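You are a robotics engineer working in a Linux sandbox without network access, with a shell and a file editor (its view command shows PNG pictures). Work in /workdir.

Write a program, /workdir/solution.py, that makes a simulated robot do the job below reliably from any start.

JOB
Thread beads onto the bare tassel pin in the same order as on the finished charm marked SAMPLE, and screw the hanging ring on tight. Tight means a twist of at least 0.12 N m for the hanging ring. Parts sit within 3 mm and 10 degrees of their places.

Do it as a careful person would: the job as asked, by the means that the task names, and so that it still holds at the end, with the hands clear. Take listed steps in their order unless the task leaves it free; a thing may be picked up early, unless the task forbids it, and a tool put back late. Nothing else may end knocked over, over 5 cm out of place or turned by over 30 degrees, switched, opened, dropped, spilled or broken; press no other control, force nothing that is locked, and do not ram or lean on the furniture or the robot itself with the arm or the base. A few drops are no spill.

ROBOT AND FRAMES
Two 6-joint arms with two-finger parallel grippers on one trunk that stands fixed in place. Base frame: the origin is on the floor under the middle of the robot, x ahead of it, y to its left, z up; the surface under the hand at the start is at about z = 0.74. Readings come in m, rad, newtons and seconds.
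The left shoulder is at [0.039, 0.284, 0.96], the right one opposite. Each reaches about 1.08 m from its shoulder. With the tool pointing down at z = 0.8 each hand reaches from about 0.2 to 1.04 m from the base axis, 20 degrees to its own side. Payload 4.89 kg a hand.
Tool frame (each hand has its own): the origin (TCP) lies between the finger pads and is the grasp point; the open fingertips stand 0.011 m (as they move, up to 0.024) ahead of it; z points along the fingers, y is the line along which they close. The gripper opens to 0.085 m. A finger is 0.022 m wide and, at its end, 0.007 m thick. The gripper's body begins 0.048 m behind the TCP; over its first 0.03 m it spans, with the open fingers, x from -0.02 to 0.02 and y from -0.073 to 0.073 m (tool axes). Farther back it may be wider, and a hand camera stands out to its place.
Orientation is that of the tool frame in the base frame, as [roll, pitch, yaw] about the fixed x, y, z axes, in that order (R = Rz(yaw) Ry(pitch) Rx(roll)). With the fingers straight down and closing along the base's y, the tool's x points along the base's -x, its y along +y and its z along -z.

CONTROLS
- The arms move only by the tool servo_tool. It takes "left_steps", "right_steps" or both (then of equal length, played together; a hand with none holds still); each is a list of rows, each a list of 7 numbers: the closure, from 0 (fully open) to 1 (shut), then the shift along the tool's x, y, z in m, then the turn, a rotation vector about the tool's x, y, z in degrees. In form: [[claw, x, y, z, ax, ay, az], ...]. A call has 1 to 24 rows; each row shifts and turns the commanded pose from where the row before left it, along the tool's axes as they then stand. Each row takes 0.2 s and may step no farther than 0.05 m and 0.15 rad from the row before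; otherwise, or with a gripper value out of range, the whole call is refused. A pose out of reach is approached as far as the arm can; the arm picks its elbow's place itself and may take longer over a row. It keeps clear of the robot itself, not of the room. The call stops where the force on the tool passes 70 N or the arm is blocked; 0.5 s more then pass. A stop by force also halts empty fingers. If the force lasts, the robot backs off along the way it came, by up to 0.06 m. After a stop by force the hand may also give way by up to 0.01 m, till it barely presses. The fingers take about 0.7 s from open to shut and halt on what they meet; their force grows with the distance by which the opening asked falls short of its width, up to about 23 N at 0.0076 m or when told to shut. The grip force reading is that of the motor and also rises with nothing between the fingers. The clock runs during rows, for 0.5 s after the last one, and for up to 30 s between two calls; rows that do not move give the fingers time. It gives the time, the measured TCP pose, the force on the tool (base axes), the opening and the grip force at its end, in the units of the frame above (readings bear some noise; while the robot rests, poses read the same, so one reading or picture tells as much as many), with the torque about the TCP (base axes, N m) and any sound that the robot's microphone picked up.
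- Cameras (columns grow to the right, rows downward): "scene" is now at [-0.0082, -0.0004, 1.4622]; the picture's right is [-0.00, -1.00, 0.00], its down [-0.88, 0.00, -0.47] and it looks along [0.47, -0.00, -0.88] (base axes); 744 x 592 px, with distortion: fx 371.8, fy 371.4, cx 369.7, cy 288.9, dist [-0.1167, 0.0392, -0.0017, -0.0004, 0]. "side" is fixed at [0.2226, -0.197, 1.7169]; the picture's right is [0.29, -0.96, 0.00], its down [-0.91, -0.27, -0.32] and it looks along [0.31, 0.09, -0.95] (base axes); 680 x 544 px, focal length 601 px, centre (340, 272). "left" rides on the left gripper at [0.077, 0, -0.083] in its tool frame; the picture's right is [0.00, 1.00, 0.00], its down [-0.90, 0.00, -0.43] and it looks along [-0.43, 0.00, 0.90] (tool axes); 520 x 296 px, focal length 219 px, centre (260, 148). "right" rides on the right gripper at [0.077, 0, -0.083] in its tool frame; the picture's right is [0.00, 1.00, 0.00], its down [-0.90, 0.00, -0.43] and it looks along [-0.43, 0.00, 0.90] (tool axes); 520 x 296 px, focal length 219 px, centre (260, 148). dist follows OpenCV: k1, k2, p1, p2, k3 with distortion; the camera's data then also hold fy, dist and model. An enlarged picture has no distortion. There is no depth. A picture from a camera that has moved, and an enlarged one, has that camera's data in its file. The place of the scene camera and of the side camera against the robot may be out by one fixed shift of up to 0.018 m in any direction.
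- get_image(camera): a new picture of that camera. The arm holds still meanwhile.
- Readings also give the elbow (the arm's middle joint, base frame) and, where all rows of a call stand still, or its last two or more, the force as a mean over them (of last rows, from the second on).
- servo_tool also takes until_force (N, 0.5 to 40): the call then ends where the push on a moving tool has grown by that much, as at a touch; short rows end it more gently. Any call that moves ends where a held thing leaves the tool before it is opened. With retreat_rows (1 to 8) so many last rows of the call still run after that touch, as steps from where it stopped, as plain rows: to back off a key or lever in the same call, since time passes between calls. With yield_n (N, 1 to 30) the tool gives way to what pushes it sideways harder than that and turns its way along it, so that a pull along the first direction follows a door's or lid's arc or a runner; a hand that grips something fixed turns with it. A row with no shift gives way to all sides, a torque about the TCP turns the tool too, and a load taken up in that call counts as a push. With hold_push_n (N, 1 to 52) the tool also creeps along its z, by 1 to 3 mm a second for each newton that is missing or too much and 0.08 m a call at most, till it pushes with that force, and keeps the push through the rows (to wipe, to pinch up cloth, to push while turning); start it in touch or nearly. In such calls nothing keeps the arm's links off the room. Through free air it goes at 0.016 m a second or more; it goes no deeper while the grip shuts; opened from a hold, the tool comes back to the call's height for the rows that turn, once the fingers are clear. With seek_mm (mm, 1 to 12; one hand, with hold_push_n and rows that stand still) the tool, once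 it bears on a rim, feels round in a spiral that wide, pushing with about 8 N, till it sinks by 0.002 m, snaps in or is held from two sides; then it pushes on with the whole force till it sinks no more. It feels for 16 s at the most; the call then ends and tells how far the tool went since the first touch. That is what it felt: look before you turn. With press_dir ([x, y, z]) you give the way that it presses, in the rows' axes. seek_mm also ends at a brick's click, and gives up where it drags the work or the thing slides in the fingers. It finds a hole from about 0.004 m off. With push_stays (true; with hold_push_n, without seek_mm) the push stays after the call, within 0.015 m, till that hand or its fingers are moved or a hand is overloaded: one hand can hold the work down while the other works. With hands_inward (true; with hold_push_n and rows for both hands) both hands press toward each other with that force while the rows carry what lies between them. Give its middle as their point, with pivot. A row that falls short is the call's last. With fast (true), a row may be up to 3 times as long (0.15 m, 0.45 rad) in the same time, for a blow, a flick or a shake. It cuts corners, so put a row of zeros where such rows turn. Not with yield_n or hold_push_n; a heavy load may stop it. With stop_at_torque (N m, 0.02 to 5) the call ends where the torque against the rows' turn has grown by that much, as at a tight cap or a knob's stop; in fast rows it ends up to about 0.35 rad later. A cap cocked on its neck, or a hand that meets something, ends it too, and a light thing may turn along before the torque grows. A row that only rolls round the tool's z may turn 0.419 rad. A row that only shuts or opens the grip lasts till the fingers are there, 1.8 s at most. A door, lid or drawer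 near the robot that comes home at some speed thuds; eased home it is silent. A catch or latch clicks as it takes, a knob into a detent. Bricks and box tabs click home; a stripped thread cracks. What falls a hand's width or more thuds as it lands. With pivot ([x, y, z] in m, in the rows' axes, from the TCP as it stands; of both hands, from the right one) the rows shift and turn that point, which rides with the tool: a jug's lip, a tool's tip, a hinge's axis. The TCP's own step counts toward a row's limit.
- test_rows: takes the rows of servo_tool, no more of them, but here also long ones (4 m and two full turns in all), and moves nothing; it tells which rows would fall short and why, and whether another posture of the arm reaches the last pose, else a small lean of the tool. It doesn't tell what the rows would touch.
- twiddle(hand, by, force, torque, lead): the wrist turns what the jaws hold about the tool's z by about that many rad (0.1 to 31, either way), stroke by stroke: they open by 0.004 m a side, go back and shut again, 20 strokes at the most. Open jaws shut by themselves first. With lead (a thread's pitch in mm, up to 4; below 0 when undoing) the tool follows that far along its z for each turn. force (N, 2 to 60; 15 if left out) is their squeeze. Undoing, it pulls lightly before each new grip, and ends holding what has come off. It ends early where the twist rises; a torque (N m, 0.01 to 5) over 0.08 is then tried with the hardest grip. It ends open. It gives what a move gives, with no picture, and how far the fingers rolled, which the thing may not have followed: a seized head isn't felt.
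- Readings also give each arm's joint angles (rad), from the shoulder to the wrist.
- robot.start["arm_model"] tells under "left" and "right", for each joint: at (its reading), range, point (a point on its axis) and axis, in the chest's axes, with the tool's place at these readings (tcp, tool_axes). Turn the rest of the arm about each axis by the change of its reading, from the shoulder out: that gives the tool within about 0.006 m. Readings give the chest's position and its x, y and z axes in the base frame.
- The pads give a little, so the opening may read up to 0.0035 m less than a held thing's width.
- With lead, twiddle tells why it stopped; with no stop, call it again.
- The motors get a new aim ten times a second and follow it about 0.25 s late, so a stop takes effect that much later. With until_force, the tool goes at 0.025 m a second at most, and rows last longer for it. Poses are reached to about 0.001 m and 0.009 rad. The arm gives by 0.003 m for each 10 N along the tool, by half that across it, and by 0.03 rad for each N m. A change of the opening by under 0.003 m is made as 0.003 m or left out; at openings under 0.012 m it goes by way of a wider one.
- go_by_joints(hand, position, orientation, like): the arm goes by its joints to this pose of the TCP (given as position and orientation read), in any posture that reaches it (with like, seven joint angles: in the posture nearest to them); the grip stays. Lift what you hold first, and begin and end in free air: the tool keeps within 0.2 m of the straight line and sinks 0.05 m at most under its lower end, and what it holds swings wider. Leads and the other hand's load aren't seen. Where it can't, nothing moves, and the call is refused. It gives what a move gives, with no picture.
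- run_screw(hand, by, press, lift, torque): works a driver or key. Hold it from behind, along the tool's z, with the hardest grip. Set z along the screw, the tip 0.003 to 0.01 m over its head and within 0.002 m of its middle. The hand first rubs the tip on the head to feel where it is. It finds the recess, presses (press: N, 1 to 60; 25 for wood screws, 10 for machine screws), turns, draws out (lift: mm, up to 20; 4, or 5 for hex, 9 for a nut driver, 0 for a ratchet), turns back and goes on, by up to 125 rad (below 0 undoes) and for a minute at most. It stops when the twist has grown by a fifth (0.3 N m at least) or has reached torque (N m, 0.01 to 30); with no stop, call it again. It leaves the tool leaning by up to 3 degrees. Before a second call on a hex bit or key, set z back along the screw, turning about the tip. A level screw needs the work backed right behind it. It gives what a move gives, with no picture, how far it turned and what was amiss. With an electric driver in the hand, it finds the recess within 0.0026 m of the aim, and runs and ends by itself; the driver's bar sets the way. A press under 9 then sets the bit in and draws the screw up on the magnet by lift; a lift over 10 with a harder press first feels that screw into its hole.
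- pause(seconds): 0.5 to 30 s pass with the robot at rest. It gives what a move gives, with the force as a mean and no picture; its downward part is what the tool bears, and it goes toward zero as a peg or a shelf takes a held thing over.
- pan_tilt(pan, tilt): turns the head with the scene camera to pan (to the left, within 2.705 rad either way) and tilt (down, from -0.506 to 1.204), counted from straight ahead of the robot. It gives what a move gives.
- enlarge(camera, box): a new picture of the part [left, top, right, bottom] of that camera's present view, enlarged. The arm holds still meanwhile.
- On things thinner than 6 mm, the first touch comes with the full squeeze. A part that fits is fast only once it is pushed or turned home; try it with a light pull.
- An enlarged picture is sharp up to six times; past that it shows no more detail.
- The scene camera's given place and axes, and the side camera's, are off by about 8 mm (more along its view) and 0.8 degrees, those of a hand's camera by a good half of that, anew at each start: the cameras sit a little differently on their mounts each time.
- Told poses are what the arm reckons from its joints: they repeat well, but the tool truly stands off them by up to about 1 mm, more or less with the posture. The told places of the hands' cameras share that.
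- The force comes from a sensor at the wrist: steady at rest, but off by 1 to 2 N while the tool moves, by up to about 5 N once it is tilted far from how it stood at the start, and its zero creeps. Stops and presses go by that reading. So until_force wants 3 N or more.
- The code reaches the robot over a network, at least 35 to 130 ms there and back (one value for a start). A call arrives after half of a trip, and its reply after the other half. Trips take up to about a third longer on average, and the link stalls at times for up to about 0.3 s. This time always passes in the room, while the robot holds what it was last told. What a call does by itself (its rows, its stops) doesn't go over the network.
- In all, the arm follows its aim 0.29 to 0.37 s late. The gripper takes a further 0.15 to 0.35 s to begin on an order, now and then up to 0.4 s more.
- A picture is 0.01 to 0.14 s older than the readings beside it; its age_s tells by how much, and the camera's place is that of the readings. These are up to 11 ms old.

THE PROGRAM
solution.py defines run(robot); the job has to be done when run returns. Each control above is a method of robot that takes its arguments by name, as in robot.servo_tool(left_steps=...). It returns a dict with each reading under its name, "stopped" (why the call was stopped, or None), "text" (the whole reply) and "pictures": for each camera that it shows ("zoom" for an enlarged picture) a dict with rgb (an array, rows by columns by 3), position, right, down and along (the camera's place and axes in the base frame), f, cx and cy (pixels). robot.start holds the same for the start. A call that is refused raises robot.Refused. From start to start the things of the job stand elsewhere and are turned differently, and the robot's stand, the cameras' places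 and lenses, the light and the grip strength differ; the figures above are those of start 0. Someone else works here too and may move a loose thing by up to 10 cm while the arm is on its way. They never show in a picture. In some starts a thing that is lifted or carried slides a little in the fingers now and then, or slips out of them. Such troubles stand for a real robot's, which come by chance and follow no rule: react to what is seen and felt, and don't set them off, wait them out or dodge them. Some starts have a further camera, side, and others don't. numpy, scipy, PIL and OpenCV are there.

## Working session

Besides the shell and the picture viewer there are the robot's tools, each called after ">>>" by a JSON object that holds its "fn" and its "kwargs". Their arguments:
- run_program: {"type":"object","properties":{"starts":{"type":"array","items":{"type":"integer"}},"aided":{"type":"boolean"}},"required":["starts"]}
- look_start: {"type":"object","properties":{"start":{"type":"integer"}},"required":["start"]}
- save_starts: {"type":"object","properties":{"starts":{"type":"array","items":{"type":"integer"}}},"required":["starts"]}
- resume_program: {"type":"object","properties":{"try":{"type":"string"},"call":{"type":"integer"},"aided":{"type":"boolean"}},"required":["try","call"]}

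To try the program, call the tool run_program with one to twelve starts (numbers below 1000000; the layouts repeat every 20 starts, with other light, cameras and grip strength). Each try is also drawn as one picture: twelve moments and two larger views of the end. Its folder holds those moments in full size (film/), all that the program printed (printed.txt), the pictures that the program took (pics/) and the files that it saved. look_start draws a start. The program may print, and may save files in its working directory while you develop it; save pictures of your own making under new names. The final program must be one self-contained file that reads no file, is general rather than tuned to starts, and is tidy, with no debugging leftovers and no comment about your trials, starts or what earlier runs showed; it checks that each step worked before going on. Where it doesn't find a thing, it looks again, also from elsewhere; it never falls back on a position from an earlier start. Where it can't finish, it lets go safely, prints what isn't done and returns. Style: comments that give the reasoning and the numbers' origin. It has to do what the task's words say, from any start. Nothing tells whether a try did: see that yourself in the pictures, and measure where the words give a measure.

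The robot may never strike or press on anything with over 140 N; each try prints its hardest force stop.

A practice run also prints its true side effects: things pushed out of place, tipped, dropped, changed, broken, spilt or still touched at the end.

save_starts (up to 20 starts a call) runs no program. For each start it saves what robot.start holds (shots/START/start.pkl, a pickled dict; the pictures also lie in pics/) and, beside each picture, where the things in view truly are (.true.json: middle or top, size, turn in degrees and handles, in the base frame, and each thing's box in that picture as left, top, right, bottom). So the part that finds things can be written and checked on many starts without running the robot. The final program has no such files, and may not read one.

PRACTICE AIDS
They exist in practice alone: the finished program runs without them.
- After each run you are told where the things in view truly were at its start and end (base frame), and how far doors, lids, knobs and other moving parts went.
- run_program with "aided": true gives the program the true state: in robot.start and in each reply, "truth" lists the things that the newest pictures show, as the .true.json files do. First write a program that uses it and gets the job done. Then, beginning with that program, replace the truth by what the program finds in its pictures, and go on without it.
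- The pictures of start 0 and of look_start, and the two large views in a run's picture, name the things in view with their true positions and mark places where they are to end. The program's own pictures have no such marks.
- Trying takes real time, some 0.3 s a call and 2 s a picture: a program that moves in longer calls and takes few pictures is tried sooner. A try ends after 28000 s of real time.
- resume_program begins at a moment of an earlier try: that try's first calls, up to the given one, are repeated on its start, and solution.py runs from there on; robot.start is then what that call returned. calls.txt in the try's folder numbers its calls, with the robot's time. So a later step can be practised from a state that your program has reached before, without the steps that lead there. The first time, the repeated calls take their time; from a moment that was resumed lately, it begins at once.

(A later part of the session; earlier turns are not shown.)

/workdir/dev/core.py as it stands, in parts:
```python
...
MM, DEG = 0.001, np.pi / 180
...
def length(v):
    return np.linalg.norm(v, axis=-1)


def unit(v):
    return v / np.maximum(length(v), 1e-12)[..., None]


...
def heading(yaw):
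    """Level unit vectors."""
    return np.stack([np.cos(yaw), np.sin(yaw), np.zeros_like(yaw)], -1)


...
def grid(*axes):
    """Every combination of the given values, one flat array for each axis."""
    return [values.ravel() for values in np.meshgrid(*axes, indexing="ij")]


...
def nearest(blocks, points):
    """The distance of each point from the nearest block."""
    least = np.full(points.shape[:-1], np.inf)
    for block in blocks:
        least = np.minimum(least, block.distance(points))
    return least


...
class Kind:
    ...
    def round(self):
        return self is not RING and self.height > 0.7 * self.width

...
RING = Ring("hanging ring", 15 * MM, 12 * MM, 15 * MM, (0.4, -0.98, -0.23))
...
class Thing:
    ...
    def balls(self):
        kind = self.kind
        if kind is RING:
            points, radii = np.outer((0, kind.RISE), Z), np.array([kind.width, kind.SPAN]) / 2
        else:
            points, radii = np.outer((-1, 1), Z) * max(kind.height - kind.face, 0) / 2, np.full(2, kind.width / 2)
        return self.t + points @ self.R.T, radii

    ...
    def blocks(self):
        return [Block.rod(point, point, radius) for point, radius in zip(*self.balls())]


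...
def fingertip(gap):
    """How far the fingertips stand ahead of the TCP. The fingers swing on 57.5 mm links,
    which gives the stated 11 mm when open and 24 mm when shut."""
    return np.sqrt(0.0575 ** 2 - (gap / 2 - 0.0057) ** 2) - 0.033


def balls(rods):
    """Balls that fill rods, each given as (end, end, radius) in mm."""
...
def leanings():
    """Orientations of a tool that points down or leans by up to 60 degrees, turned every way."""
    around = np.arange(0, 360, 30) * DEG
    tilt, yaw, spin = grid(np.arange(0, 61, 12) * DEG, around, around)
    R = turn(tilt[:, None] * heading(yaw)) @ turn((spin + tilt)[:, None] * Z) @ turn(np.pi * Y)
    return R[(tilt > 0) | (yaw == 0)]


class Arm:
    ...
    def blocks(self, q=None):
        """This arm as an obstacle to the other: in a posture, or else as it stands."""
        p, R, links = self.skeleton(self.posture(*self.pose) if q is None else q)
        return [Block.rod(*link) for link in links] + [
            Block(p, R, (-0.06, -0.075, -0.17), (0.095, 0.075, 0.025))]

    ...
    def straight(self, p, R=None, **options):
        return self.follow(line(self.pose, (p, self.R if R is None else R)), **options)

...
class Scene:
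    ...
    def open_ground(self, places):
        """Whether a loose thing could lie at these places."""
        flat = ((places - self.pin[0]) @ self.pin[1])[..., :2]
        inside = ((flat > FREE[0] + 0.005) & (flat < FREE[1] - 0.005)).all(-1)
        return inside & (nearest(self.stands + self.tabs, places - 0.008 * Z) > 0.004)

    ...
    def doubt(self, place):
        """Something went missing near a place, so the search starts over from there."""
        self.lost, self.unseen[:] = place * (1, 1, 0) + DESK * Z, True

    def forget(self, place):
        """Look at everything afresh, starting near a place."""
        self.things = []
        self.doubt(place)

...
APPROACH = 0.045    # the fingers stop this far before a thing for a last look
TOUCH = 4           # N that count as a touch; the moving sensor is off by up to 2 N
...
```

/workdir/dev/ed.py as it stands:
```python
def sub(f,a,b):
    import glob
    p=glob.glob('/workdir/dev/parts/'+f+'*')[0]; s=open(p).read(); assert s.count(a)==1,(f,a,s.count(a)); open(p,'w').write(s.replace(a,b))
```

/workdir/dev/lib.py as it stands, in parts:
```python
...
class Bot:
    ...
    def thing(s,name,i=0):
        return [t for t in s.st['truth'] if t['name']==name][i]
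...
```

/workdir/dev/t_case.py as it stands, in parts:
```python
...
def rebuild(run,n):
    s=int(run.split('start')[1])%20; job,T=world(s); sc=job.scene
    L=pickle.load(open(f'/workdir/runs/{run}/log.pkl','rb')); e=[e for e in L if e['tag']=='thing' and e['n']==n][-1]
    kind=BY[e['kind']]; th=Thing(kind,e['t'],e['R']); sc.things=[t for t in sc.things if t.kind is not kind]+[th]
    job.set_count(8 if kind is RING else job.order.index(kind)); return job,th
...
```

```bash
cd /workdir; cat /tmp/c2.py; echo ------; cat dev/t_case.py; echo ------; cat dev/t_plan.py; echo -----; cat dev/t_drop.py; echo ----; cat dev/drill.py; echo ----; cat dev/fault.py; echo; echo ----; cat dev/build.py; cat dev/ed.py; ls runs | tail -20
```

```text
import sys; sys.path.insert(0,'/workdir/dev')
from t_case import *
job,th=rebuild('027_start129',209); sc=job.scene; print(th.t.round(3),th.R[:,2].round(2))
for arm in sc.arms:
  for g in grips(sc,arm,th,15,.012):
    h=in_hand(th,g.p,g.R); corners=np.array([(x,0,fingertip(g.opening)) for x in (-.011,.011)])
    below=((h.t-corners)@h.R[:,2]).max()-.006
    job.set_count(0); n0=len(job.pin_turns(arm,h,g.opening)); job.set_count(8)
    print(arm.name[0],'theta',round(np.degrees(np.arcsin(-g.R[:,2]@unit(th.R[:,2]*(1,1,0))))),'cam',np.sign(h.R[0,2]),'hold',round(g.hold*1e3,1),'below',round(below*1e3,1),'ways',n0,len(job.pin_turns(arm,h,g.opening)),'cost',round(g.cost,1),(h.t*1e3).round(1))
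------
"""t_case.py RUN n: rebuild the world with the thing identified at call n"""
import sys; sys.path.insert(0,'/workdir/dev')
from t_plan import *
def rebuild(run,n):
    s=int(run.split('start')[1])%20; job,T=world(s); sc=job.scene
    L=pickle.load(open(f'/workdir/runs/{run}/log.pkl','rb')); e=[e for e in L if e['tag']=='thing' and e['n']==n][-1]
    kind=BY[e['kind']]; th=Thing(kind,e['t'],e['R']); sc.things=[t for t in sc.things if t.kind is not kind]+[th]
    job.set_count(8 if kind is RING else job.order.index(kind)); return job,th
def report(job,th):
    sc=job.scene; P=list(job.plans([th],sc.arms)); pu=[p for a in sc.arms for p in pushes(sc,a,th)]
    print('plans',len(P),'direct',sum(not g.detour for g in P),'pushes',len(pu),[(g.arm.name[0],round(np.degrees(np.arccos(-g.R[2,2]))),round(g.hold*1e3,1),g.detour) for g in P[:4]])
if __name__=='__main__':
    for a in sys.argv[1:]:
        run,n=a.split(':'); print(a,end=' '); report(*rebuild(run,int(n)))
------
"""plan check with truth: t_plan.py [starts]"""
import sys; sys.path.insert(0,'/workdir/dev')
from rec import *; from common import load, truth
import time
BY={k.name:k for k in KINDS+[RING]}
class Fake:
    Refused=KeyError
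    def __init__(s,st): s.start=st
def world(s):
    st=load(s); T=truth(s); job=Job(Fake(st)); sc=job.scene
    pin,sm=true_frames(T); sc.set_stands(pin,sm); job.tip=pin[0]+TIP*Z
    job.order=[BY[n] for n in ('gold spacer','red barrel','long amber','black disc','rose quartz','white disc','green jade','gold spacer')]
    extra={3:([0,0,0],0),12:([0,0,0],0)}
    for t in T:
        name=t['name'].replace(' bead','')
        if 'board' in t['name']:
            sc.board=np.r_[t['centre'][:2],DESK],turn(t['yaw']*DEG*Z); sc.ground.append(Block(*sc.board,*BOARD+[(-MM,-MM,0),(MM,MM,0)]))
        if name in BY:
            R=turn(t['yaw']*DEG*Z)@turn(t['tilt']*DEG*X); c=np.array(t['centre'])
            if name=='hanging ring': c=c-R[:,2]*.0112
            if t['tilt']<1: c[2]=(DESK+.006 if t['foot_top_z'][0]>.743 else DESK)+BY[name].height/2
            sc.things.append(Thing(BY[name],c,R))
    if sc.board is None and s%20 in (3,12):
        sc.board=np.r_[{3:(1.005,.161),12:(.922,.137)}[s%20],DESK],pin[1]; sc.ground.append(Block(*sc.board,*BOARD+[(-MM,-MM,0),(MM,MM,0)]))
    for a in sc.arms: a.p,a.R=a.skeleton(sc.PARK)[:2]
    job.set_count(0); return job,T
if __name__=='__main__':
  for s in map(int,sys.argv[1:] or range(20)):
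    job,T=world(s); sc=job.scene; row=f'{s:2d} '; t0=time.time()
    for k,kind in enumerate(job.order+[RING]):
        job.set_count(k); got=None
        for i,g in enumerate(islice(job.plans([t for t in sc.things if t.kind is kind],sc.arms),30)):
            arm=g.arm; arm.gap=g.opening
            if arm.route(sc.ground+sc.obstacles()+sc.other(arm).blocks(),g.before()): got=1; break
        if not got: row+=f'| {kind.name[:3]} NONE{np.round([t for t in sc.things if t.kind is kind][0].t[:2],2).tolist()} '; continue
        row+=f"| {kind.name[:3]} {arm.name[0]}{np.degrees(np.arccos(-g.R[2,2])):.0f}"+('U' if g.way[2]==1 and g.R[2,2]>-.999 else '')+('F' if g.opening-g.widths[1]<.01 else '')+('' if job.pin_turns(arm,in_hand(g.thing,g.p,g.R),g.opening) else ' DETOUR')+(f' #{i}' if i else '')+' '
        sc.things.remove(g.thing)
    print(row,f'{time.time()-t0:.0f}s',flush=True)
-----
"""monte carlo: how often is a dropped thing ungrippable? t_drop.py seed count"""
import sys; sys.path.insert(0,'/workdir/dev')
from t_plan import *
def case(seed):
    r=np.random.default_rng(seed); s=int(r.integers(20)); job,T=world(s); sc=job.scene
    k=int(r.integers(9)); kinds=job.order+[RING]; kind=kinds[k]
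    for kk in kinds[:k]: sc.things.remove([t for t in sc.things if t.kind is kk][0])
    job.set_count(k); th=[t for t in sc.things if t.kind is kind][0]; sc.things.remove(th)
    while True:
        u=r.uniform(); c=th.t*(1-u)+sc.pin[0]*u+r.normal(0,.07,3); c[2]=DESK+.01
        lying=r.uniform()<(.1 if kind.height<.01 else .5)
        R=turn(r.uniform(0,7)*Z)@((turn(104*DEG*Y)@turn(90*DEG*Z) if kind is RING else turn(90*DEG*Y)) if lying else np.eye(3))
        c[2]=sc.floor(c)-(kind.cloud@R.T)[:,2].min()
        new=Thing(kind,c,R); pts=c+(np.vstack([kind.cloud,kind.loop]) if kind is RING else kind.cloud)@R.T
        flat=((c-sc.pin[0])@sc.pin[1])[:2]
        if (flat>FREE[0]).all() and (flat<FREE[1]).all() and nearest(sc.obstacles()+sc.ground[1:],pts+1.1*MM*Z*(sc.floor(c)>DESK)).min()>0: break
    sc.things.append(new); return s,job,new,lying,flat
if __name__=='__main__':
  C=Counter()
  for seed in range(int(sys.argv[1]),int(sys.argv[1])+int(sys.argv[2])):
    s,job,new,lying,flat=case(seed); sc=job.scene; got=None
    for i,g in enumerate(islice(job.plans([new],sc.arms),30)):
        arm=g.arm; arm.gap=g.opening
        if arm.route(sc.ground+sc.obstacles()+sc.other(arm).blocks(),g.before()): got=1; break
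    res='NONE' if not got else 'ok' if job.pin_turns(arm,in_hand(g.thing,g.p,g.R),g.opening) else 'detour'
    C[res]+=1
    if res=='NONE' or not sc.open_ground(new.middle*(1,1,0)+(DESK+.01)*Z):
        d=lambda b: round(float(nearest(b,new.middle[None])[0])*1e3)
        print(seed,'layout',s,new.kind.name,'lying' if lying else 'up',res,'open',sc.open_ground(new.middle*(1,1,0)+(DESK+.01)*Z),(flat*1e3).round(),'stand',d(sc.stands),'board',d(sc.ground[-1:]),'tabs',d(sc.tabs),'wall',d(sc.walls),'things',d([b for t in sc.things if t is not new for b in t.blocks()]),flush=True)
  print(C)
----

# ================================================================ DEV DRILL (drop and recover, over and over)
KINDS_TO_DRILL = __PLAN__
def _do(job):
    scene = job.scene; rng = np.random.default_rng(int(scene.arms[0].robot.start['pictures']['scene']['rgb'].sum()))
    views = scene.explore(); job.study_pin(); job.study_sample(); scene.find_board(views)
    BY = {k.name[:3]: k for k in KINDS + [RING]}
    job.recount = lambda: None
    for name in KINDS_TO_DRILL:
        kind = BY[name]; notes = []
        job.set_count(8 if kind is RING else job.order.index(kind))
        for tries in range(8):
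            try:
                job.let_go(); job.loop = None
                arm = job.pick_up(kind); g = arm.grip
                notes.append(f"[tilt {np.degrees(np.arccos(abs(g.thing.R[2, 2]))):.0f} lean {np.degrees(np.arccos(-g.R[2, 2])):.0f} gap {arm.gap * 1e3:.0f}{' D' * g.detour}]")
                if kind is RING:
                    if not any(job.sight_pin(arm, k) and job.line_up(arm) for k in range(4)): raise Trouble('not lined up')
                    T = _true('hanging', arm.p); P = _true('tassel pin', arm.p)
                    notes.append(f"OK off {_mm(np.array(T['centre'])[:2] - (P['centre'][:2] if P else job.tip[:2]))} z {_mm(T['centre'][2] - 1.0085)} tilt {T['tilt']}")
                else:
                    job.put_on(arm, 0.005); notes.append('OK')
                arm.straight(arm.p + 0.04 * Z, step=0.01)
                for _ in range(20):
                    where = scene.pin[0] + scene.pin[1] @ (rng.uniform(-.13, .1), rng.uniform(-.3, -.09), rng.uniform(.15, .28))
                    R = turn(rng.normal(0, .25, 3)) @ arm.R
                    if scene.move(arm, (where, R)): break
                say('DRILL drop', _mm(arm.p)); o = arm.grip.opening; arm.held = None; arm.fingers(o); scene.doubt(arm.p)
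                break
            except Hopeless as e: notes.append('HOPELESS ' + str(e)); print(name, *notes); return
            except job.mishaps as e: notes.append('<' + ' '.join(str(e).split()[:6]) + '>')
        print(name, *notes); say('DRILL', name, *notes)
Job.do = _do
----

# ================================================================ DEV FAULTS (drop things on purpose, to practise the recovery)
PLAN = __PLAN__
def _drop(arm, where):
    say('FAULT drop', arm.held.kind.name, where, _mm(arm.p))
    was = arm.opening
    arm.opening = min(arm.gap + 0.012, OPEN); arm.play(arm.rows([arm.pose]))
    arm.opening = 0; arm.play(arm.rows([arm.pose]))
    raise Trouble(f'injected drop at {where}')
def _due(arm, where):
    if not arm.held: return
    for f in STATE['faults']:
        if f[1] == where and arm.held.kind.name.startswith(f[0]):
            STATE['faults'].remove(f); return f
_follow = Arm.follow
def follow(arm, path, **k):
    if arm.held and not k and length(path[0][-1] - path[0][0]) > 0.1:
        f = _due(arm, 'carry')
        if f:
            n = max(2, int(len(path[0]) * f[2]))
            _follow(arm, (path[0][:n], path[1][:n])); _drop(arm, 'carry')
    return _follow(arm, path, **k)
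Arm.follow = follow
def _after(name, where, get):
    f = getattr(Job, name)
    def g(*a, **k):
        r = f(*a, **k); arm = get(r, a)
        if _due(arm, where): _drop(arm, where)
        return r
    setattr(Job, name, g)
_after('pick_up', 'lift', lambda r, a: r)
_after('sight_pin', 'hover', lambda r, a: a[1])
_after('line_up', 'lined', lambda r, a: a[1])
_after('put_on', 'on', lambda r, a: a[1])
_plans = Job.plans
def plans(job, things, arms, like=None):
    if any(f[1] == 'stuck' and things[0].kind.name.startswith(f[0]) for f in STATE['faults']): return iter(())
    return _plans(job, things, arms, like)
Job.plans = plans
_nudge = Job.nudge
def nudge(job, thing):
    STATE['faults'] = [f for f in STATE['faults'] if not (f[1] == 'stuck' and thing.kind.name.startswith(f[0]))]
    say('NUDGE', thing.kind.name, _mm(thing.t)); return _nudge(job, thing)
Job.nudge = nudge
_run2 = run
def run(robot):
    rng = np.random.default_rng(int(robot.start['pictures']['scene']['rgb'].sum()))
    STATE['faults'] = PLAN(rng); print('faults', STATE['faults'])
    _run2(robot)

----
"""no arg: core.py only; 'trace': solution.py with the dev trace; 'fault EXPR': with injected drops; 'final': clean solution.py"""
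import glob,sys
src=''.join(open(f).read() for f in sorted(glob.glob('/workdir/dev/parts/*.py')))
open('/workdir/dev/core.py','w').write(src)
if sys.argv[1:]==['final']: open('/workdir/solution.py','w').write(src)
if sys.argv[1:]==['trace']: open('/workdir/solution.py','w').write(src+open('/workdir/dev/trace.py').read())
if sys.argv[1:2]==['fault']: open('/workdir/solution.py','w').write(src+open('/workdir/dev/trace.py').read()+open('/workdir/dev/fault.py').read().replace('__PLAN__','lambda r: '+sys.argv[2]))
if sys.argv[1:2]==['drill']: open('/workdir/solution.py','w').write(src+open('/workdir/dev/trace.py').read()+open('/workdir/dev/drill.py').read().replace('__PLAN__',sys.argv[2]))
def sub(f,a,b):
    import glob
    p=glob.glob('/workdir/dev/parts/'+f+'*')[0]; s=open(p).read(); assert s.count(a)==1,(f,a,s.count(a)); open(p,'w').write(s.replace(a,b))
022_start129
022_start136
022_start137
022_start139
022_start141
022_start142
023_start137
024_start137
025_start137
025_start139
025_start141
025_start142
026_start125
026_start129
026_start136
026_start137
027_start125
027_start129
027_start136
027_start137
```

```bash
cd /workdir/dev; python - <<'E'
from ed import sub
sub('60', """    if kind is RING:                # by the cap's top; pads that meet the loop first mostly roll it aside
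        return [(thing.t + 3 * MM * axis, (width, kind.SPAN), across, 5)]
""", """    if kind is RING:                # where the loop joins the cap, or by the cap's foot
        return [(thing.t + 8.5 * MM * axis, (width, kind.SPAN), across, 5),
                (thing.t - 3 * MM * axis, (width, width), across, 5)]
""")
E
python build.py; python /tmp/c2.py | sort -k1,1 -k3,3n | awk 'NR%2==0' | head -70; python t_case.py 027_start136:76 027_start125:1264 027_start137:130 027_start137:205
```

```text
l theta -10 cam 1.0 hold 4.2 below -8.5 ways 0 0 cost 3.2 [-10.8  -0.   16.7]
l theta 0 cam -1.0 hold 4.9 below -4.8 ways 0 0 cost 2.4 [ 8.3  0.  17.4]
l theta 0 cam 1.0 hold 8.0 below 5.9 ways 0 0 cost 2.2 [ 2.9 -0.  17.2]
l theta 10 cam -1.0 hold 6.0 below 7.6 ways 0 0 cost 1.5 [-3.   0.  18.7]
l theta 10 cam 1.0 hold 6.0 below 7.6 ways 0 0 cost 1.7 [ 3.  -0.  18.7]
l theta 20 cam -1.0 hold 4.9 below 14.5 ways 6 0 cost 2.2 [-9.   0.  18.1]
l theta 20 cam 1.0 hold 4.9 below 14.5 ways 1 0 cost 2.0 [ 9.  -0.  18.1]
l theta 30 cam -1.0 hold 4.9 below 14.9 ways 6 0 cost 3.7 [-8.9  0.  17.6]
l theta 30 cam 1.0 hold 4.9 below 14.9 ways 3 0 cost 2.5 [ 8.9 -0.  17.6]
l theta 40 cam -1.0 hold 4.9 below 14.7 ways 8 0 cost 5.2 [-8.7  0.  17.1]
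l theta 40 cam 1.0 hold 4.9 below 14.7 ways 6 0 cost 3.1 [ 8.7  0.  17.1]
l theta 50 cam -1.0 hold 4.9 below 13.9 ways 10 0 cost 6.7 [-8.4  0.  16.7]
l theta 50 cam 1.0 hold 4.9 below 13.9 ways 10 0 cost 3.6 [ 8.4  0.  16.7]
r theta -10 cam 1.0 hold 6.0 below 4.9 ways 0 0 cost 5.5 [ 2.7 -0.  19.7]
r theta 0 cam 1.0 hold 4.9 below -4.8 ways 0 0 cost 1.7 [-8.3 -0.  17.4]
r theta 10 cam -1.0 hold 4.2 below -0.7 ways 0 0 cost 1.5 [ 5.5  0.  19.6]
r theta 10 cam 1.0 hold 4.2 below -0.7 ways 0 0 cost 1.4 [-5.5 -0.  19.6]
r theta 20 cam -1.0 hold 3.3 below 2.7 ways 5 5 cost 3.0 [ 2.4  0.  21.8]
r theta 20 cam 1.0 hold 3.3 below 2.7 ways 1 1 cost 2.3 [-2.4 -0.  21.8]
r theta 30 cam -1.0 hold 3.3 below 2.5 ways 8 8 cost 4.5 [ 2.2  0.  23.3]
r theta 30 cam 1.0 hold 3.3 below 2.5 ways 6 6 cost 2.8 [-2.2 -0.  23.3]
r theta 40 cam -1.0 hold 2.9 below 1.7 ways 11 11 cost 6.3 [ 1.6  0.  25.1]
r theta 40 cam 1.0 hold 2.9 below 1.7 ways 9 9 cost 3.6 [-1.6  0.  25.1]
r theta 50 cam -1.0 hold 2.9 below 3.2 ways 14 14 cost 7.7 [-1.2  0.  24.4]
r theta 50 cam 1.0 hold 2.9 below 3.2 ways 11 11 cost 4.2 [ 1.2  0.  24.4]
027_start136:76 plans 0 direct 0 pushes 0 []
027_start125:1264 plans 395 direct 85 pushes 4709 [('r', 10, np.float64(4.9), False), ('r', 40, np.float64(3.3), False), ('r', 50, np.float64(3.3), False), ('r', 30, np.float64(4.1), False)]
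027_start137:130 plans 32 direct 0 pushes 2660 [('r', 0, np.float64(2.0), True), ('r', 0, np.float64(2.0), True), ('r', 0, np.float64(2.0), True), ('r', 0, np.float64(2.0), True)]
027_start137:205 plans 0 direct 0 pushes 3107 []
```

```bash
cd /workdir/dev; python - <<'E'
from t_case import *
for a in ('027_start136:76','027_start137:205','027_start137:130'):
    run,n=a.split(':'); job,th=rebuild(run,int(n)); sc=job.scene
    print(a,'pin frame',((th.t-sc.pin[0])@sc.pin[1]*1e3).round(), 'axis',(th.R[:,2]@sc.pin[1]).round(2),'sample',((sc.sample[0]-sc.pin[0])@sc.pin[1]*1e3).round(), 'board',((sc.board[0]-sc.pin[0])@sc.pin[1]*1e3).round())
    print('  stands',nearest(sc.stands,th.balls()[0]).round(3),'things',nearest([b for t in sc.things if t is not th for b in t.blocks()],th.balls()[0]).round(3), 'pin at',sc.pin[0].round(3))
E
cat ../runs/027_start136/printed.txt | cut -c1-400; cat ../runs/027_start125/printed.txt | cut -c1-400; cat ../runs/027_start129/printed.txt | cut -c1-400
```

```text
027_start136:76 pin frame [-40. -53.   8.] axis [ 1.   -0.02 -0.08] sample [ 60. 170.   0.] board [ -40. -195.    0.]
  stands [0.011 0.008] things [0.024 0.041] pin at [ 0.538 -0.06   0.74 ]
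027_start137:205 pin frame [-121.    2.    9.] axis [ 0.22  0.95 -0.23] sample [ 60. 170.   0.] board [ -40. -195.    0.]
  stands [0.088 0.084] things [0.012 0.017] pin at [ 0.638 -0.11   0.74 ]
027_start137:130 pin frame [ -29. -305.    9.] axis [-0.92 -0.34 -0.22] sample [ 60. 170.   0.] board [ -40. -195.    0.]
  stands [0.259 0.266] things [0.039 0.042] pin at [ 0.638 -0.11   0.74 ]
The sample, from the bottom: gold spacer, red barrel, long amber, black disc, rose quartz, white disc, green jade, gold spacer
han [tilt 0 lean 0 gap 15] OK off [0.0, 0.0] z 0.5 tilt 1
han <no grip reaches the hanging ring> <no grip reaches the hanging ring> <no grip reaches the hanging ring> <no grip reaches the hanging ring> <no grip reaches the hanging ring> <no grip reaches the hanging ring> <no grip reaches the hanging ring> <no grip reaches the hanging ring>
han <no grip reaches the hanging ring> <no grip reaches the hanging ring> <no grip reaches the hanging ring> <no grip reaches the hanging ring> <no grip reaches the hanging ring> <no grip reaches the hanging ring> <no grip reaches the hanging ring> <no grip reaches the hanging ring>
han <no grip reaches the hanging ring> <no grip reaches the hanging ring> <no grip reaches the hanging ring> <no grip reaches the hanging ring> <no grip reaches the hanging ring> <no grip reaches the hanging ring> <no grip reaches the hanging ring> <no grip reaches the hanging ring>
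han <no grip reaches the hanging ring> <no grip reaches the hanging ring> <no grip reaches the hanging ring> <no grip reaches the hanging ring> <no grip reaches the hanging ring> <no grip reaches the hanging ring> <no grip reaches the hanging ring> <no grip reaches the hanging ring>
han <no grip reaches the hanging ring> <no grip reaches the hanging ring> <no grip reaches the hanging ring> <no grip reaches the hanging ring> <no grip reaches the hanging ring> <no grip reaches the hanging ring> <no grip reaches the hanging ring> <no grip reaches the hanging ring>
han <no grip reaches the hanging ring> <no grip reaches the hanging ring> <no grip reaches the hanging ring> <no grip reaches the hanging ring> <no grip reaches the hanging ring> <no grip reaches the hanging ring> <no grip reaches the hanging ring> <no grip reaches the hanging ring>
Not done: putting the ring on; screwing the ring tight.
calls 670 pics 496 real 1193 sim 710
The sample, from the bottom: gold spacer, red barrel, long amber, black disc, rose quartz, white disc, green jade, gold spacer
han [tilt 0 lean 0 gap 15] OK off [0.0, 1.0] z -0.5 tilt 1
han [tilt 76 lean 0 gap 18 D] <not lined up> [tilt 76 lean 0 gap 18 D] <not lined up> [tilt 75 lean 0 gap 18 D] <not lined up> [tilt 76 lean 0 gap 19 D] <not lined up> <the hanging ring was not seen> [tilt 75 lean 10 gap 15 D] <not lined up> [tilt 75 lean 10 gap 15 D] <not lined up> [tilt 76 lean 10 gap 15 D] <not lined up>
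han [tilt 76 lean 30 gap 15 D] <not lined up> [tilt 76 lean 20 gap 15 D] <not lined up> [tilt 76 lean 20 gap 15 D] <not lined up> [tilt 77 lean 30 gap 15 D] <not lined up> [tilt 76 lean 40 gap 15 D] <not lined up> [tilt 77 lean 10 gap 15 D] <not lined up> [tilt 75 lean 50 gap 15 D] <not lined up> [tilt 73 lean 10 gap 15 D] <not lined up>
han [tilt 76 lean 30 gap 15 D] <not lined up> [tilt 76 lean 20 gap 15 D] <not lined up> [tilt 76 lean 20 gap 15 D] <not lined up> [tilt 76 lean 40 gap 15 D] <not lined up> [tilt 74 lean 10 gap 18 D] <not lined up> [tilt 76 lean 50 gap 15 D] OK off [-1.0, 3.0] z 2.5 tilt 0
han [tilt 76 lean 27 gap 15 D] <not lined up> <the hanging ring was not seen> <the hanging ring was not seen> [tilt 73 lean 10 gap 15 D] <not lined up> [tilt 74 lean 10 gap 15 D] <not lined up> [tilt 75 lean 50 gap 15 D] <not lined up> [tilt 76 lean 40 gap 15 D] <not lined up> [tilt 75 lean 20 gap 15 D] <not lined up>
han [tilt 76 lean 50 gap 15 D] OK off [0.0, 1.0] z 2.5 tilt 0
han <no grip reaches the hanging ring> <no grip reaches the hanging ring> <no grip reaches the hanging ring> <no grip reaches the hanging ring> <no grip reaches the hanging ring> <no grip reaches the hanging ring> <no grip reaches the hanging ring> <no grip reaches the hanging ring>
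Not done: putting the ring on; screwing the ring tight.
calls 1269 pics 596 real 2001 sim 1716
The sample, from the bottom: gold spacer, red barrel, long amber, black disc, rose quartz, white disc, green jade, gold spacer
han [tilt 0 lean 0 gap 15] OK off [0.0, 0.0] z 0.5 tilt 1
han [tilt 75 lean 0 gap 15 D] <not lined up> [tilt 75 lean 0 gap 18 D] <not lined up> [tilt 75 lean 0 gap 18 D] <not lined up> [tilt 75 lean 10 gap 15 D] <not lined up> [tilt 74 lean 10 gap 15 D] <not lined up> [tilt 75 lean 10 gap 15 D] <not lined up> [tilt 76 lean 10 gap 15 D] <not lined up> [tilt 74 lean 10 gap 15 D] <not lined up>
han [tilt 77 lean 30 gap 15 D] <not lined up> [tilt 77 lean 30 gap 15 D] <not lined up> [tilt 77 lean 10 gap 15 D] <not lined up> [tilt 76 lean 30 gap 15 D] <not lined up> [tilt 75 lean 40 gap 15 D] <not lined up> [tilt 74 lean 10 gap 15 D] <not lined up> [tilt 76 lean 10 gap 15 D] <not lined up> [tilt 76 lean 30 gap 15 D] <not lined up>
han [tilt 76 lean 50 gap 15 D] OK off [1.0, 0.0] z -0.5 tilt 3
han [tilt 76 lean 0 gap 15 D] <not lined up> [tilt 74 lean 0 gap 15 D] <not lined up> [tilt 74 lean 0 gap 15 D] <not lined up> [tilt 74 lean 10 gap 15 D] <not lined up> [tilt 77 lean 10 gap 15 D] <not lined up> [tilt 76 lean 50 gap 15 D] OK off [1.0, 1.0] z -0.5 tilt 2
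han [tilt 75 lean 0 gap 18 D] <not lined up> [tilt 76 lean 0 gap 15 D] <not lined up> [tilt 73 lean 10 gap 18 D] <not lined up> [tilt 74 lean 30 gap 15 D] <not lined up> [tilt 76 lean 10 gap 15 D] <not lined up> [tilt 82 lean 10 gap 15] OK off [1.0, 0.0] z -0.5 tilt 0
han [tilt 74 lean 0 gap 18 D] <not lined up> <the hanging ring was not seen> [tilt 76 lean 30 gap 15 D] <not lined up> [tilt 76 lean 10 gap 15 D] <not lined up> [tilt 76 lean 40 gap 15 D] <not lined up> [tilt 72 lean 10 gap 15 D] <not lined up> [tilt 82 lean 40 gap 15 D] <not lined up> [tilt 82 lean 10 gap 15] OK off [3.0, -1.0] z 0.5 tilt 0
Not done: putting the ring on; screwing the ring tight.
calls 865 pics 234 real 1458 sim 1365
```

```bash
cd /workdir/dev; python - <<'E'
from ed import sub
sub('50', '''    def forget(self, place):
        """Look at everything afresh, starting near a place."""
        self.things = []
        self.doubt(place)
''', '''    def forget(self, place, reach=0.08):
        """Have a fresh look at the things within reach of a place."""
        self.things = [thing for thing in self.things if length(thing.t - place) > reach]
        self.doubt(place)
''')
sub('50', "self.forget(self.pin[0])", "self.forget(self.pin[0], np.inf)")
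sub('50', "self.forget(self.lost)", "self.forget(self.lost, np.inf)")
sub('70', '''                    arm.straight(p + shift, step=0.002, until_force=TOUCH)
''', '''                    arm.straight(p + shift, step=0.002, until_force=TOUCH)
                    arm.straight(arm.p - shift / 4, step=0.003)     # or the rising tips might lift it
''')
sub('70', "return self.scene.forget(thing.t + shift)", "return self.scene.forget(thing.t + shift / 2)")
sub('70', "np.argsort(cost + 0.1 * scene.unseen)", "np.argsort(cost)")
sub('70', '''            # The picture told the ray on which the thing lies; the touch tells where on that ray.
            ray = arm.held.t - arm.mount[0]
            if (arm.R @ unit(ray))[2] < -0.5:
                arm.held.t = arm.held.t + ray / (arm.R @ ray)[2] * np.clip(entered, -0.006, 0.006)
''', '''            # The picture told the ray on which the thing lies. On a steep ray the touch tells
            # where; on a flat one, places ever farther to either side are tried.
            ray = unit(arm.held.t - arm.mount[0])
            slope = arm.R[2] @ ray
            along = np.clip(entered, -0.006, 0.006) / slope if slope < -0.5 else (-1) ** attempt * (attempt + 1) * 2 * MM
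            arm.held.t = arm.held.t + along * ray
''')
E
python build.py; python - <<'E'
import sys; sys.path.insert(0,'/workdir/dev')
from t_case import *
job,th=rebuild('027_start136',76); sc=job.scene
arm=sc.arms[1]
obstacles, floor, R = sc.obstacles(but=th), sc.floor(th.t), leanings()
edges = [block for block in sc.ground if block.centre[2] > floor]
points, radii = th.balls()
for a in range(0,360,15):
    way=heading(np.array(a*DEG)); shift=.05*way
    free = (nearest(obstacles + edges, points + np.linspace(0, shift, 6)[:, None]) - radii).min(1)
    print(a,(free*1e3).round(1), sc.open_ground(th.middle+shift))
E
```

```text
0 [-2.7 -6.2 -8.7 -6.7 -4.3 -2.7] True
15 [ -2.7  -6.2  -8.7 -10.5 -11.5 -11.5] False
30 [ -2.7  -7.7 -11.5 -11.5 -11.5 -11.5] False
45 [ -2.7  -9.8 -11.5 -11.5 -11.5 -11.5] False
60 [ -2.7 -11.4 -11.5 -11.5 -11.5 -11.5] False
75 [ -2.7 -11.5 -11.5 -11.5 -11.5 -11.5] False
90 [ -2.7 -11.5 -11.5 -11.5 -11.5 -11.5] False
105 [ -2.7 -11.5 -11.5 -11.5 -10.6  -8. ] True
120 [ -2.7 -11.4 -10.9  -5.9  -0.9   4.1] True
135 [-2.7 -9.8 -6.8 -0.1  3.   9.8] True
150 [-2.7 -7.7 -3.6 -7.5 -5.1 -2.8] True
165 [ -2.7  -5.3  -3.  -11.9  -9.5 -15.4] True
180 [ -2.7  -2.7  -1.3  -7.   -6.2 -10.4] True
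195 [-2.7 -0.1  2.6  0.5  2.8  2.4] True
210 [-2.7  2.3  7.5  8.1 12.3 10.2] True
225 [-2.7  4.3 11.9 14.   7.  -0.1] True
240 [-2.7  4.5  9.6  9.3  0.6 -7.9] True
255 [-2.7  2.2  5.6  6.3 -3.4 -9.7] True
270 [-2.7 -0.1  1.5  5.2 -4.7 -9.7] True
285 [-2.7 -2.3 -2.4  4.8 -3.4 -9.7] True
300 [-2.7 -4.2 -5.1  1.8  0.6 -7.9] True
315 [-2.7 -5.4 -6.2 -2.3  4.  -0.1] True
330 [-2.7 -6.  -7.8 -6.1 -3.3  4. ] True
345 [-2.7 -6.2 -8.7 -7.5 -4.5 -1.8] True
```

```bash
cd /workdir/dev; python - <<'E'
import sys; sys.path.insert(0,'/workdir/dev')
from t_case import *
job,th=rebuild('027_start136',76); sc=job.scene
obstacles, floor, R = sc.obstacles(but=th), sc.floor(th.t), leanings()
points, radii = th.balls()
tips = np.stack(grid((-0.011, 0.011), (-0.0075, 0.0075), [fingertip(0)]), -1) @ R.swapaxes(1, 2)
for arm in sc.arms:
  for a in (195,210,225,270):
    way=heading(np.array(a*DEG)); shift=.05*way
    for aside in (0,-.004,.004,-.008,.008):
        behind = ((th.middle - points) @ way + radii).max() + 4 * MM + ((tips - tips.mean(1)[:, None]) @ way).max(1)
        p = th.middle - tips.mean(1) - behind[:, None] * way+aside*np.cross(Z,way)
        p[:, 2] = floor + 7 * MM - tips[..., 2].min(1)
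        room = np.min([arm.room(obstacles, p + step, R, 0) for step in (APPROACH * Z, 0, shift / 2, shift)], 0)
        print(arm.name,a,aside,(room.max()*1e3).round(1),((room > 2 * MM) & (arm.room(sc.ground, p, R, 0) > 0.5 * MM)).sum())
E
```

```text
left 195 0 0.3 0
left 195 -0.004 -2.0 0
left 195 0.004 3.5 11
left 195 -0.008 -4.2 0
left 195 0.008 7.1 38
left 210 0 -3.5 0
left 210 -0.004 -4.0 0
left 210 0.004 -1.5 0
left 210 -0.008 -4.7 0
left 210 0.008 0.2 0
left 225 0 -3.6 0
left 225 -0.004 -3.5 0
left 225 0.004 -2.7 0
left 225 -0.008 -3.4 0
left 225 0.008 -1.7 0
left 270 0 1.9 0
left 270 -0.004 4.8 21
left 270 0.004 -0.9 0
left 270 -0.008 7.8 50
left 270 0.008 -3.4 0
right 195 0 1.6 0
right 195 -0.004 -1.2 0
right 195 0.004 5.2 22
right 195 -0.008 -3.5 0
right 195 0.008 8.5 82
right 210 0 -3.5 0
right 210 -0.004 -3.6 0
right 210 0.004 -1.0 0
right 210 -0.008 -3.4 0
right 210 0.008 1.2 0
right 225 0 -3.4 0
right 225 -0.004 -3.4 0
right 225 0.004 -2.7 0
right 225 -0.008 -3.4 0
right 225 0.008 -1.7 0
right 270 0 1.9 0
right 270 -0.004 4.8 22
right 270 0.004 -0.9 0
right 270 -0.008 7.8 55
right 270 0.008 -3.4 0
```

```bash
cd /workdir/dev; python - <<'E'
from ed import sub
sub('60', '''    for way in heading(np.arange(0, 360, 15) * DEG):
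        shift = 0.05 * way
''', '''    for yaw, aside in zip(*grid(np.arange(0, 360, 15) * DEG, (0, -6 * MM, 6 * MM))):
        way = heading(yaw)
        shift = 0.05 * way
''')
sub('60', '''        p = thing.middle - tips.mean(1) - behind[:, None] * way
''', '''        p = thing.middle - tips.mean(1) - behind[:, None] * way + aside * np.cross(Z, way)
''')
sub('60', '''        cost = np.maximum(0.012 - room, 0) / 0.004 + 4 * length(R[..., 2] + Z) - min(free[-1], 0.05) / 0.01
''', '''        cost = (np.maximum(0.012 - room, 0) / 0.004 + 4 * length(R[..., 2] + Z) + abs(aside) / 0.003
                - min(free[-1], 0.05) / 0.01)
''')
E
python build.py; time python t_case.py 027_start136:76 027_start137:205; cd ..; python dev/build.py drill "['han']*7"
```

```text
027_start136:76 plans 0 direct 0 pushes 78 []
027_start137:205 plans 0 direct 0 pushes 9095 []
real	1m2.732s
user	1m2.282s
sys	0m0.152s
```

>>> {"fn": "run_program", "kwargs": {"starts": [137,125,129,136], "aided": true}}

```text
start 137: the program ran to its end; ended at 449 s after 298 calls; force stops 0; side effects: none; picture: runs/028_start137/film.png
truly, at the start (base frame, m): gold spacer bead middle [0.545, 0.002, 0.744], turned 8.0 degrees; red barrel bead middle [0.462, -0.435, 0.749], turned -115.0 degrees; long amber bead middle [0.563, -0.468, 0.755], turned 71.0 degrees; black disc bead middle [0.588, -0.007, 0.744], turned -154.0 degrees; rose quartz bead middle [0.795, -0.216, 0.75], turned -41.0 degrees; white disc bead middle [0.528, -0.152, 0.744], turned 35.0 degrees; green jade bead middle [0.5, 0.026, 0.747], turned -87.0 degrees; gold spacer bead middle [0.497, -0.102, 0.744], turned -59.0 degrees; hanging ring middle [0.714, -0.079, 0.757], turned 155.0 degrees; finished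 charm middle [0.698, 0.06, 0.885], turned -90.0 degrees; blue barrel bead middle [0.534, -0.302, 0.755], turned 90.0 degrees; tassel pin middle [0.638, -0.11, 0.871], turned -90.0 degrees; paper clip box middle [0.578, 0.29, 0.76], turned -86.0 degrees; staple box middle [0.483, 0.29, 0.759], turned -95.0 degrees; purple amethyst bead middle [0.596, -0.366, 0.756], turned 90.0 degrees; rubber band tin middle [0.673, 0.29, 0.761], turned -93.0 degrees
truly, at the end (base frame, m): gold spacer bead middle [0.545, 0.002, 0.744], turned 8.0 degrees; red barrel bead middle [0.462, -0.435, 0.749], turned -115.0 degrees; long amber bead middle [0.563, -0.468, 0.755], turned 71.0 degrees; black disc bead middle [0.588, -0.007, 0.744], turned -154.0 degrees; rose quartz bead middle [0.795, -0.216, 0.75], turned -41.0 degrees; white disc bead middle [0.528, -0.152, 0.744], turned 35.0 degrees; green jade bead middle [0.5, 0.026, 0.747], turned -87.0 degrees; gold spacer bead middle [0.497, -0.102, 0.744], turned -59.0 degrees; hanging ring middle [0.618, -0.306, 0.752], turned -4.0 degrees
The sample, from the bottom: gold spacer, red barrel, long amber, black disc, rose quartz, white disc, green jade, gold spacer
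han [tilt 0 lean 20 gap 15] OK off [0.0, 0.0] z -0.5 tilt 3
han [tilt 77 lean 27 gap 15 D] <not lined up> [tilt 76 lean 17 gap 15] <not lined up> [tilt 76 lean 20 gap 18] OK off [2.0, -1.0] z 0.5 tilt 1
han [tilt 77 lean 13 gap 18] OK off [0.0, 1.0] z 0.5 tilt 1
han [tilt 74 lean 0 gap 15 D] <not lined up> [tilt 77 lean 40 gap 18] OK off [1.0, 0.0] z -0.5 tilt 1
han [tilt 75 lean 13 gap 15] OK off [2.0, 1.0] z 1.5 tilt 3
han [tilt 76 lean 30 gap 18] OK off [0.0, 1.0] z 0.5 tilt 7
han [tilt 77 lean 30 gap 18] OK off [0.0, 2.0] z -1.5 tilt 0
Not done: putting the ring on; screwing the ring tight.
calls 298 pics 95 real 459 sim 449

start 125: the program ran to its end; ended at 468 s after 333 calls; force stops 0; side effects: none; picture: runs/028_start125/film.png
truly, at the start (base frame, m): gold spacer bead middle [0.515, -0.056, 0.744], turned -137.0 degrees; red barrel bead middle [0.699, -0.245, 0.749], turned -111.0 degrees; long amber bead middle [0.661, -0.02, 0.755], turned -19.0 degrees; black disc bead middle [0.503, -0.252, 0.75], turned -115.0 degrees; rose quartz bead middle [0.598, -0.248, 0.756], turned 35.0 degrees; white disc bead middle [0.416, -0.072, 0.744], turned -111.0 degrees; green jade bead middle [0.558, 0.155, 0.747], turned -130.0 degrees; gold spacer bead middle [0.521, 0.053, 0.744], turned -41.0 degrees; hanging ring middle [0.552, -0.228, 0.763], turned -51.0 degrees; finished charm middle [0.648, 0.11, 0.885], turned -90.0 degrees; purple amethyst bead middle [0.53, -0.329, 0.756], turned 94.0 degrees; rubber band tin middle [0.623, 0.34, 0.761], turned -93.0 degrees; blue barrel bead middle [0.464, -0.27, 0.755], turned 94.0 degrees; bead board middle [0.528, -0.268, 0.743], turned -86.0 degrees; paper clip box middle [0.528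, 0.34, 0.76], turned -86.0 degrees; tassel pin middle [0.588, -0.06, 0.871], turned -90.0 degrees
truly, at the end (base frame, m): gold spacer bead middle [0.515, -0.056, 0.744], turned -137.0 degrees; red barrel bead middle [0.699, -0.245, 0.749], turned -111.0 degrees; long amber bead middle [0.661, -0.02, 0.755], turned -19.0 degrees; black disc bead middle [0.503, -0.252, 0.75], turned -115.0 degrees; rose quartz bead middle [0.598, -0.248, 0.756], turned 35.0 degrees; white disc bead middle [0.416, -0.072, 0.744], turned -111.0 degrees; green jade bead middle [0.558, 0.155, 0.747], turned -130.0 degrees; gold spacer bead middle [0.521, 0.053, 0.744], turned -41.0 degrees; hanging ring middle [0.674, -0.272, 0.746], turned -25.0 degrees
The sample, from the bottom: gold spacer, red barrel, long amber, black disc, rose quartz, white disc, green jade, gold spacer
han [tilt 0 lean 0 gap 15] OK off [0.0, 1.0] z 0.5 tilt 1
han [tilt 76 lean 20 gap 18] OK off [-1.0, 0.0] z -1.5 tilt 0
han [tilt 0 lean 0 gap 15] OK off [0.0, 1.0] z 0.5 tilt 1
han <no grip reaches the hanging ring> [tilt 76 lean 20 gap 14 D] <not lined up> [tilt 82 lean 30 gap 15] <not lined up> [tilt 75 lean 50 gap 15] <not lined up> [tilt 76 lean 20 gap 18] OK off [-4.0, -1.0] z -1.5 tilt 0
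han [tilt 73 lean 0 gap 15 D] <not lined up> [tilt 76 lean 40 gap 15] <not lined up> [tilt 76 lean 50 gap 18] OK off [0.0, 0.0] z 0.5 tilt 1
han [tilt 76 lean 30 gap 18] OK off [0.0, -1.0] z 0.5 tilt 1
han [tilt 0 lean 0 gap 15] OK off [0.0, -1.0] z -0.5 tilt 1
Not done: putting the ring on; screwing the ring tight.
calls 333 pics 107 real 484 sim 468

start 129: the program ran to its end; ended at 358 s after 275 calls; force stops 0; side effects: none; picture: runs/028_start129/film.png
truly, at the start (base frame, m): gold spacer bead middle [0.45, 0.014, 0.744], turned -100.0 degrees; red barrel bead middle [0.703, -0.145, 0.749], turned 101.0 degrees; long amber bead middle [0.518, -0.4, 0.755], turned -173.0 degrees; black disc bead middle [0.688, 0.002, 0.744], turned -2.0 degrees; rose quartz bead middle [0.675, -0.088, 0.75], turned 36.0 degrees; white disc bead middle [0.551, 0.056, 0.744], turned -87.0 degrees; green jade bead middle [0.393, -0.211, 0.747], turned 121.0 degrees; gold spacer bead middle [0.521, -0.019, 0.744], turned 17.0 degrees; hanging ring middle [0.725, -0.322, 0.757], turned 100.0 degrees; finished charm middle [0.648, 0.11, 0.885], turned -90.0 degrees; tassel pin middle [0.588, -0.06, 0.871], turned -90.0 degrees; purple amethyst bead middle [0.546, -0.316, 0.756], turned 90.0 degrees; blue barrel bead middle [0.484, -0.252, 0.755], turned 90.0 degrees; bead board middle [0.548, -0.255, 0.743], turned -90.0 degrees
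truly, at the end (base frame, m): gold spacer bead middle [0.45, 0.014, 0.744], turned -100.0 degrees; red barrel bead middle [0.703, -0.145, 0.749], turned 101.0 degrees; long amber bead middle [0.518, -0.4, 0.755], turned -173.0 degrees; black disc bead middle [0.688, 0.002, 0.744], turned -2.0 degrees; rose quartz bead middle [0.675, -0.088, 0.75], turned 36.0 degrees; white disc bead middle [0.551, 0.056, 0.744], turned -87.0 degrees; green jade bead middle [0.393, -0.211, 0.747], turned 121.0 degrees; gold spacer bead middle [0.521, -0.019, 0.744], turned 17.0 degrees; hanging ring middle [0.566, -0.052, 0.76], turned -52.0 degrees
The sample, from the bottom: gold spacer, red barrel, long amber, black disc, rose quartz, white disc, green jade, gold spacer
han [tilt 0 lean 0 gap 15] OK off [0.0, 0.0] z 0.5 tilt 0
han [tilt 77 lean 30 gap 18] OK off [3.0, 2.0] z -3.5 tilt 3
han [tilt 75 lean 43 gap 19] OK off [0.0, 1.0] z -0.5 tilt 1
han [tilt 77 lean 40 gap 18] OK off [0.0, 1.0] z -1.5 tilt 1
han [tilt 75 lean 50 gap 18] OK off [2.0, 2.0] z -7.5 tilt 3
han [tilt 81 lean 40 gap 14] OK off [0.0, 1.0] z -0.5 tilt 1
han [tilt 78 lean 40 gap 19] <not lined up> <the hanging ring was not seen> [tilt 75 lean 30 gap 18] OK off [1.0, 2.0] z -2.5 tilt 3
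Not done: putting the ring on; screwing the ring tight.
calls 275 pics 94 real 385 sim 358

start 136: the program ran to its end; ended at 604 s after 387 calls; force stops 0; side effects: none; picture: runs/028_start136/film.png
truly, at the start (base frame, m): gold spacer bead middle [0.466, -0.104, 0.744], turned -93.0 degrees; red barrel bead middle [0.624, -0.136, 0.749], turned -52.0 degrees; long amber bead middle [0.658, -0.058, 0.755], turned -76.0 degrees; black disc bead middle [0.354, -0.175, 0.744], turned -69.0 degrees; rose quartz bead middle [0.384, -0.112, 0.75], turned -149.0 degrees; white disc bead middle [0.629, -0.005, 0.744], turned -116.0 degrees; green jade bead middle [0.466, 0.103, 0.747], turned 91.0 degrees; gold spacer bead middle [0.429, -0.056, 0.744], turned 55.0 degrees; hanging ring middle [0.429, 0.211, 0.757], turned -149.0 degrees; finished charm middle [0.598, 0.11, 0.885], turned -90.0 degrees; rubber band tin middle [0.573, 0.34, 0.761], turned -93.0 degrees; tassel pin middle [0.538, -0.06, 0.871], turned -90.0 degrees; purple amethyst bead middle [0.496, -0.316, 0.756], turned 90.0 degrees; paper clip box middle [0.478, 0.34, 0.76], turned -86.0 degrees; bead board middle [0.498, -0.255, 0.743], turned -90.0 degrees; blue barrel bead middle [0.434, -0.252, 0.755], turned 90.0 degrees
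truly, at the end (base frame, m): gold spacer bead middle [0.466, -0.104, 0.744], turned -93.0 degrees; red barrel bead middle [0.624, -0.136, 0.749], turned -52.0 degrees; long amber bead middle [0.658, -0.058, 0.755], turned -76.0 degrees; black disc bead middle [0.354, -0.175, 0.744], turned -69.0 degrees; rose quartz bead middle [0.384, -0.112, 0.75], turned -149.0 degrees; white disc bead middle [0.629, -0.005, 0.744], turned -116.0 degrees; green jade bead middle [0.466, 0.103, 0.747], turned 91.0 degrees; gold spacer bead middle [0.429, -0.056, 0.744], turned 55.0 degrees; hanging ring middle [0.438, -0.368, 0.746], turned 147.0 degrees
The sample, from the bottom: gold spacer, red barrel, long amber, black disc, rose quartz, white disc, green jade, gold spacer
han [tilt 0 lean 0 gap 15] OK off [2.0, 1.0] z 0.5 tilt 0
han [tilt 75 lean 20 gap 18] OK off [0.0, -1.0] z 0.5 tilt 0
han [tilt 78 lean 40 gap 18] OK off [-1.0, 2.0] z -1.5 tilt 1
han <no grip reaches the hanging ring> <no grip reaches the hanging ring> [tilt 75 lean 0 gap 15 D] <not lined up> [tilt 77 lean 40 gap 18] OK off [1.0, 2.0] z -1.5 tilt 1
han <no grip reaches the hanging ring> <no grip reaches the hanging ring> [tilt 74 lean 17 gap 18] OK off [2.0, -1.0] z 0.5 tilt 1
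han [tilt 77 lean 40 gap 18] OK off [0.0, 0.0] z -1.5 tilt 1
han <no grip reaches the hanging ring> <no grip reaches the hanging ring> [tilt 75 lean 0 gap 15 D] <not lined up> [tilt 78 lean 40 gap 18] OK off [1.0, 0.0] z -1.5 tilt 2
Not done: putting the ring on; screwing the ring tight.
calls 387 pics 144 real 675 sim 604
```

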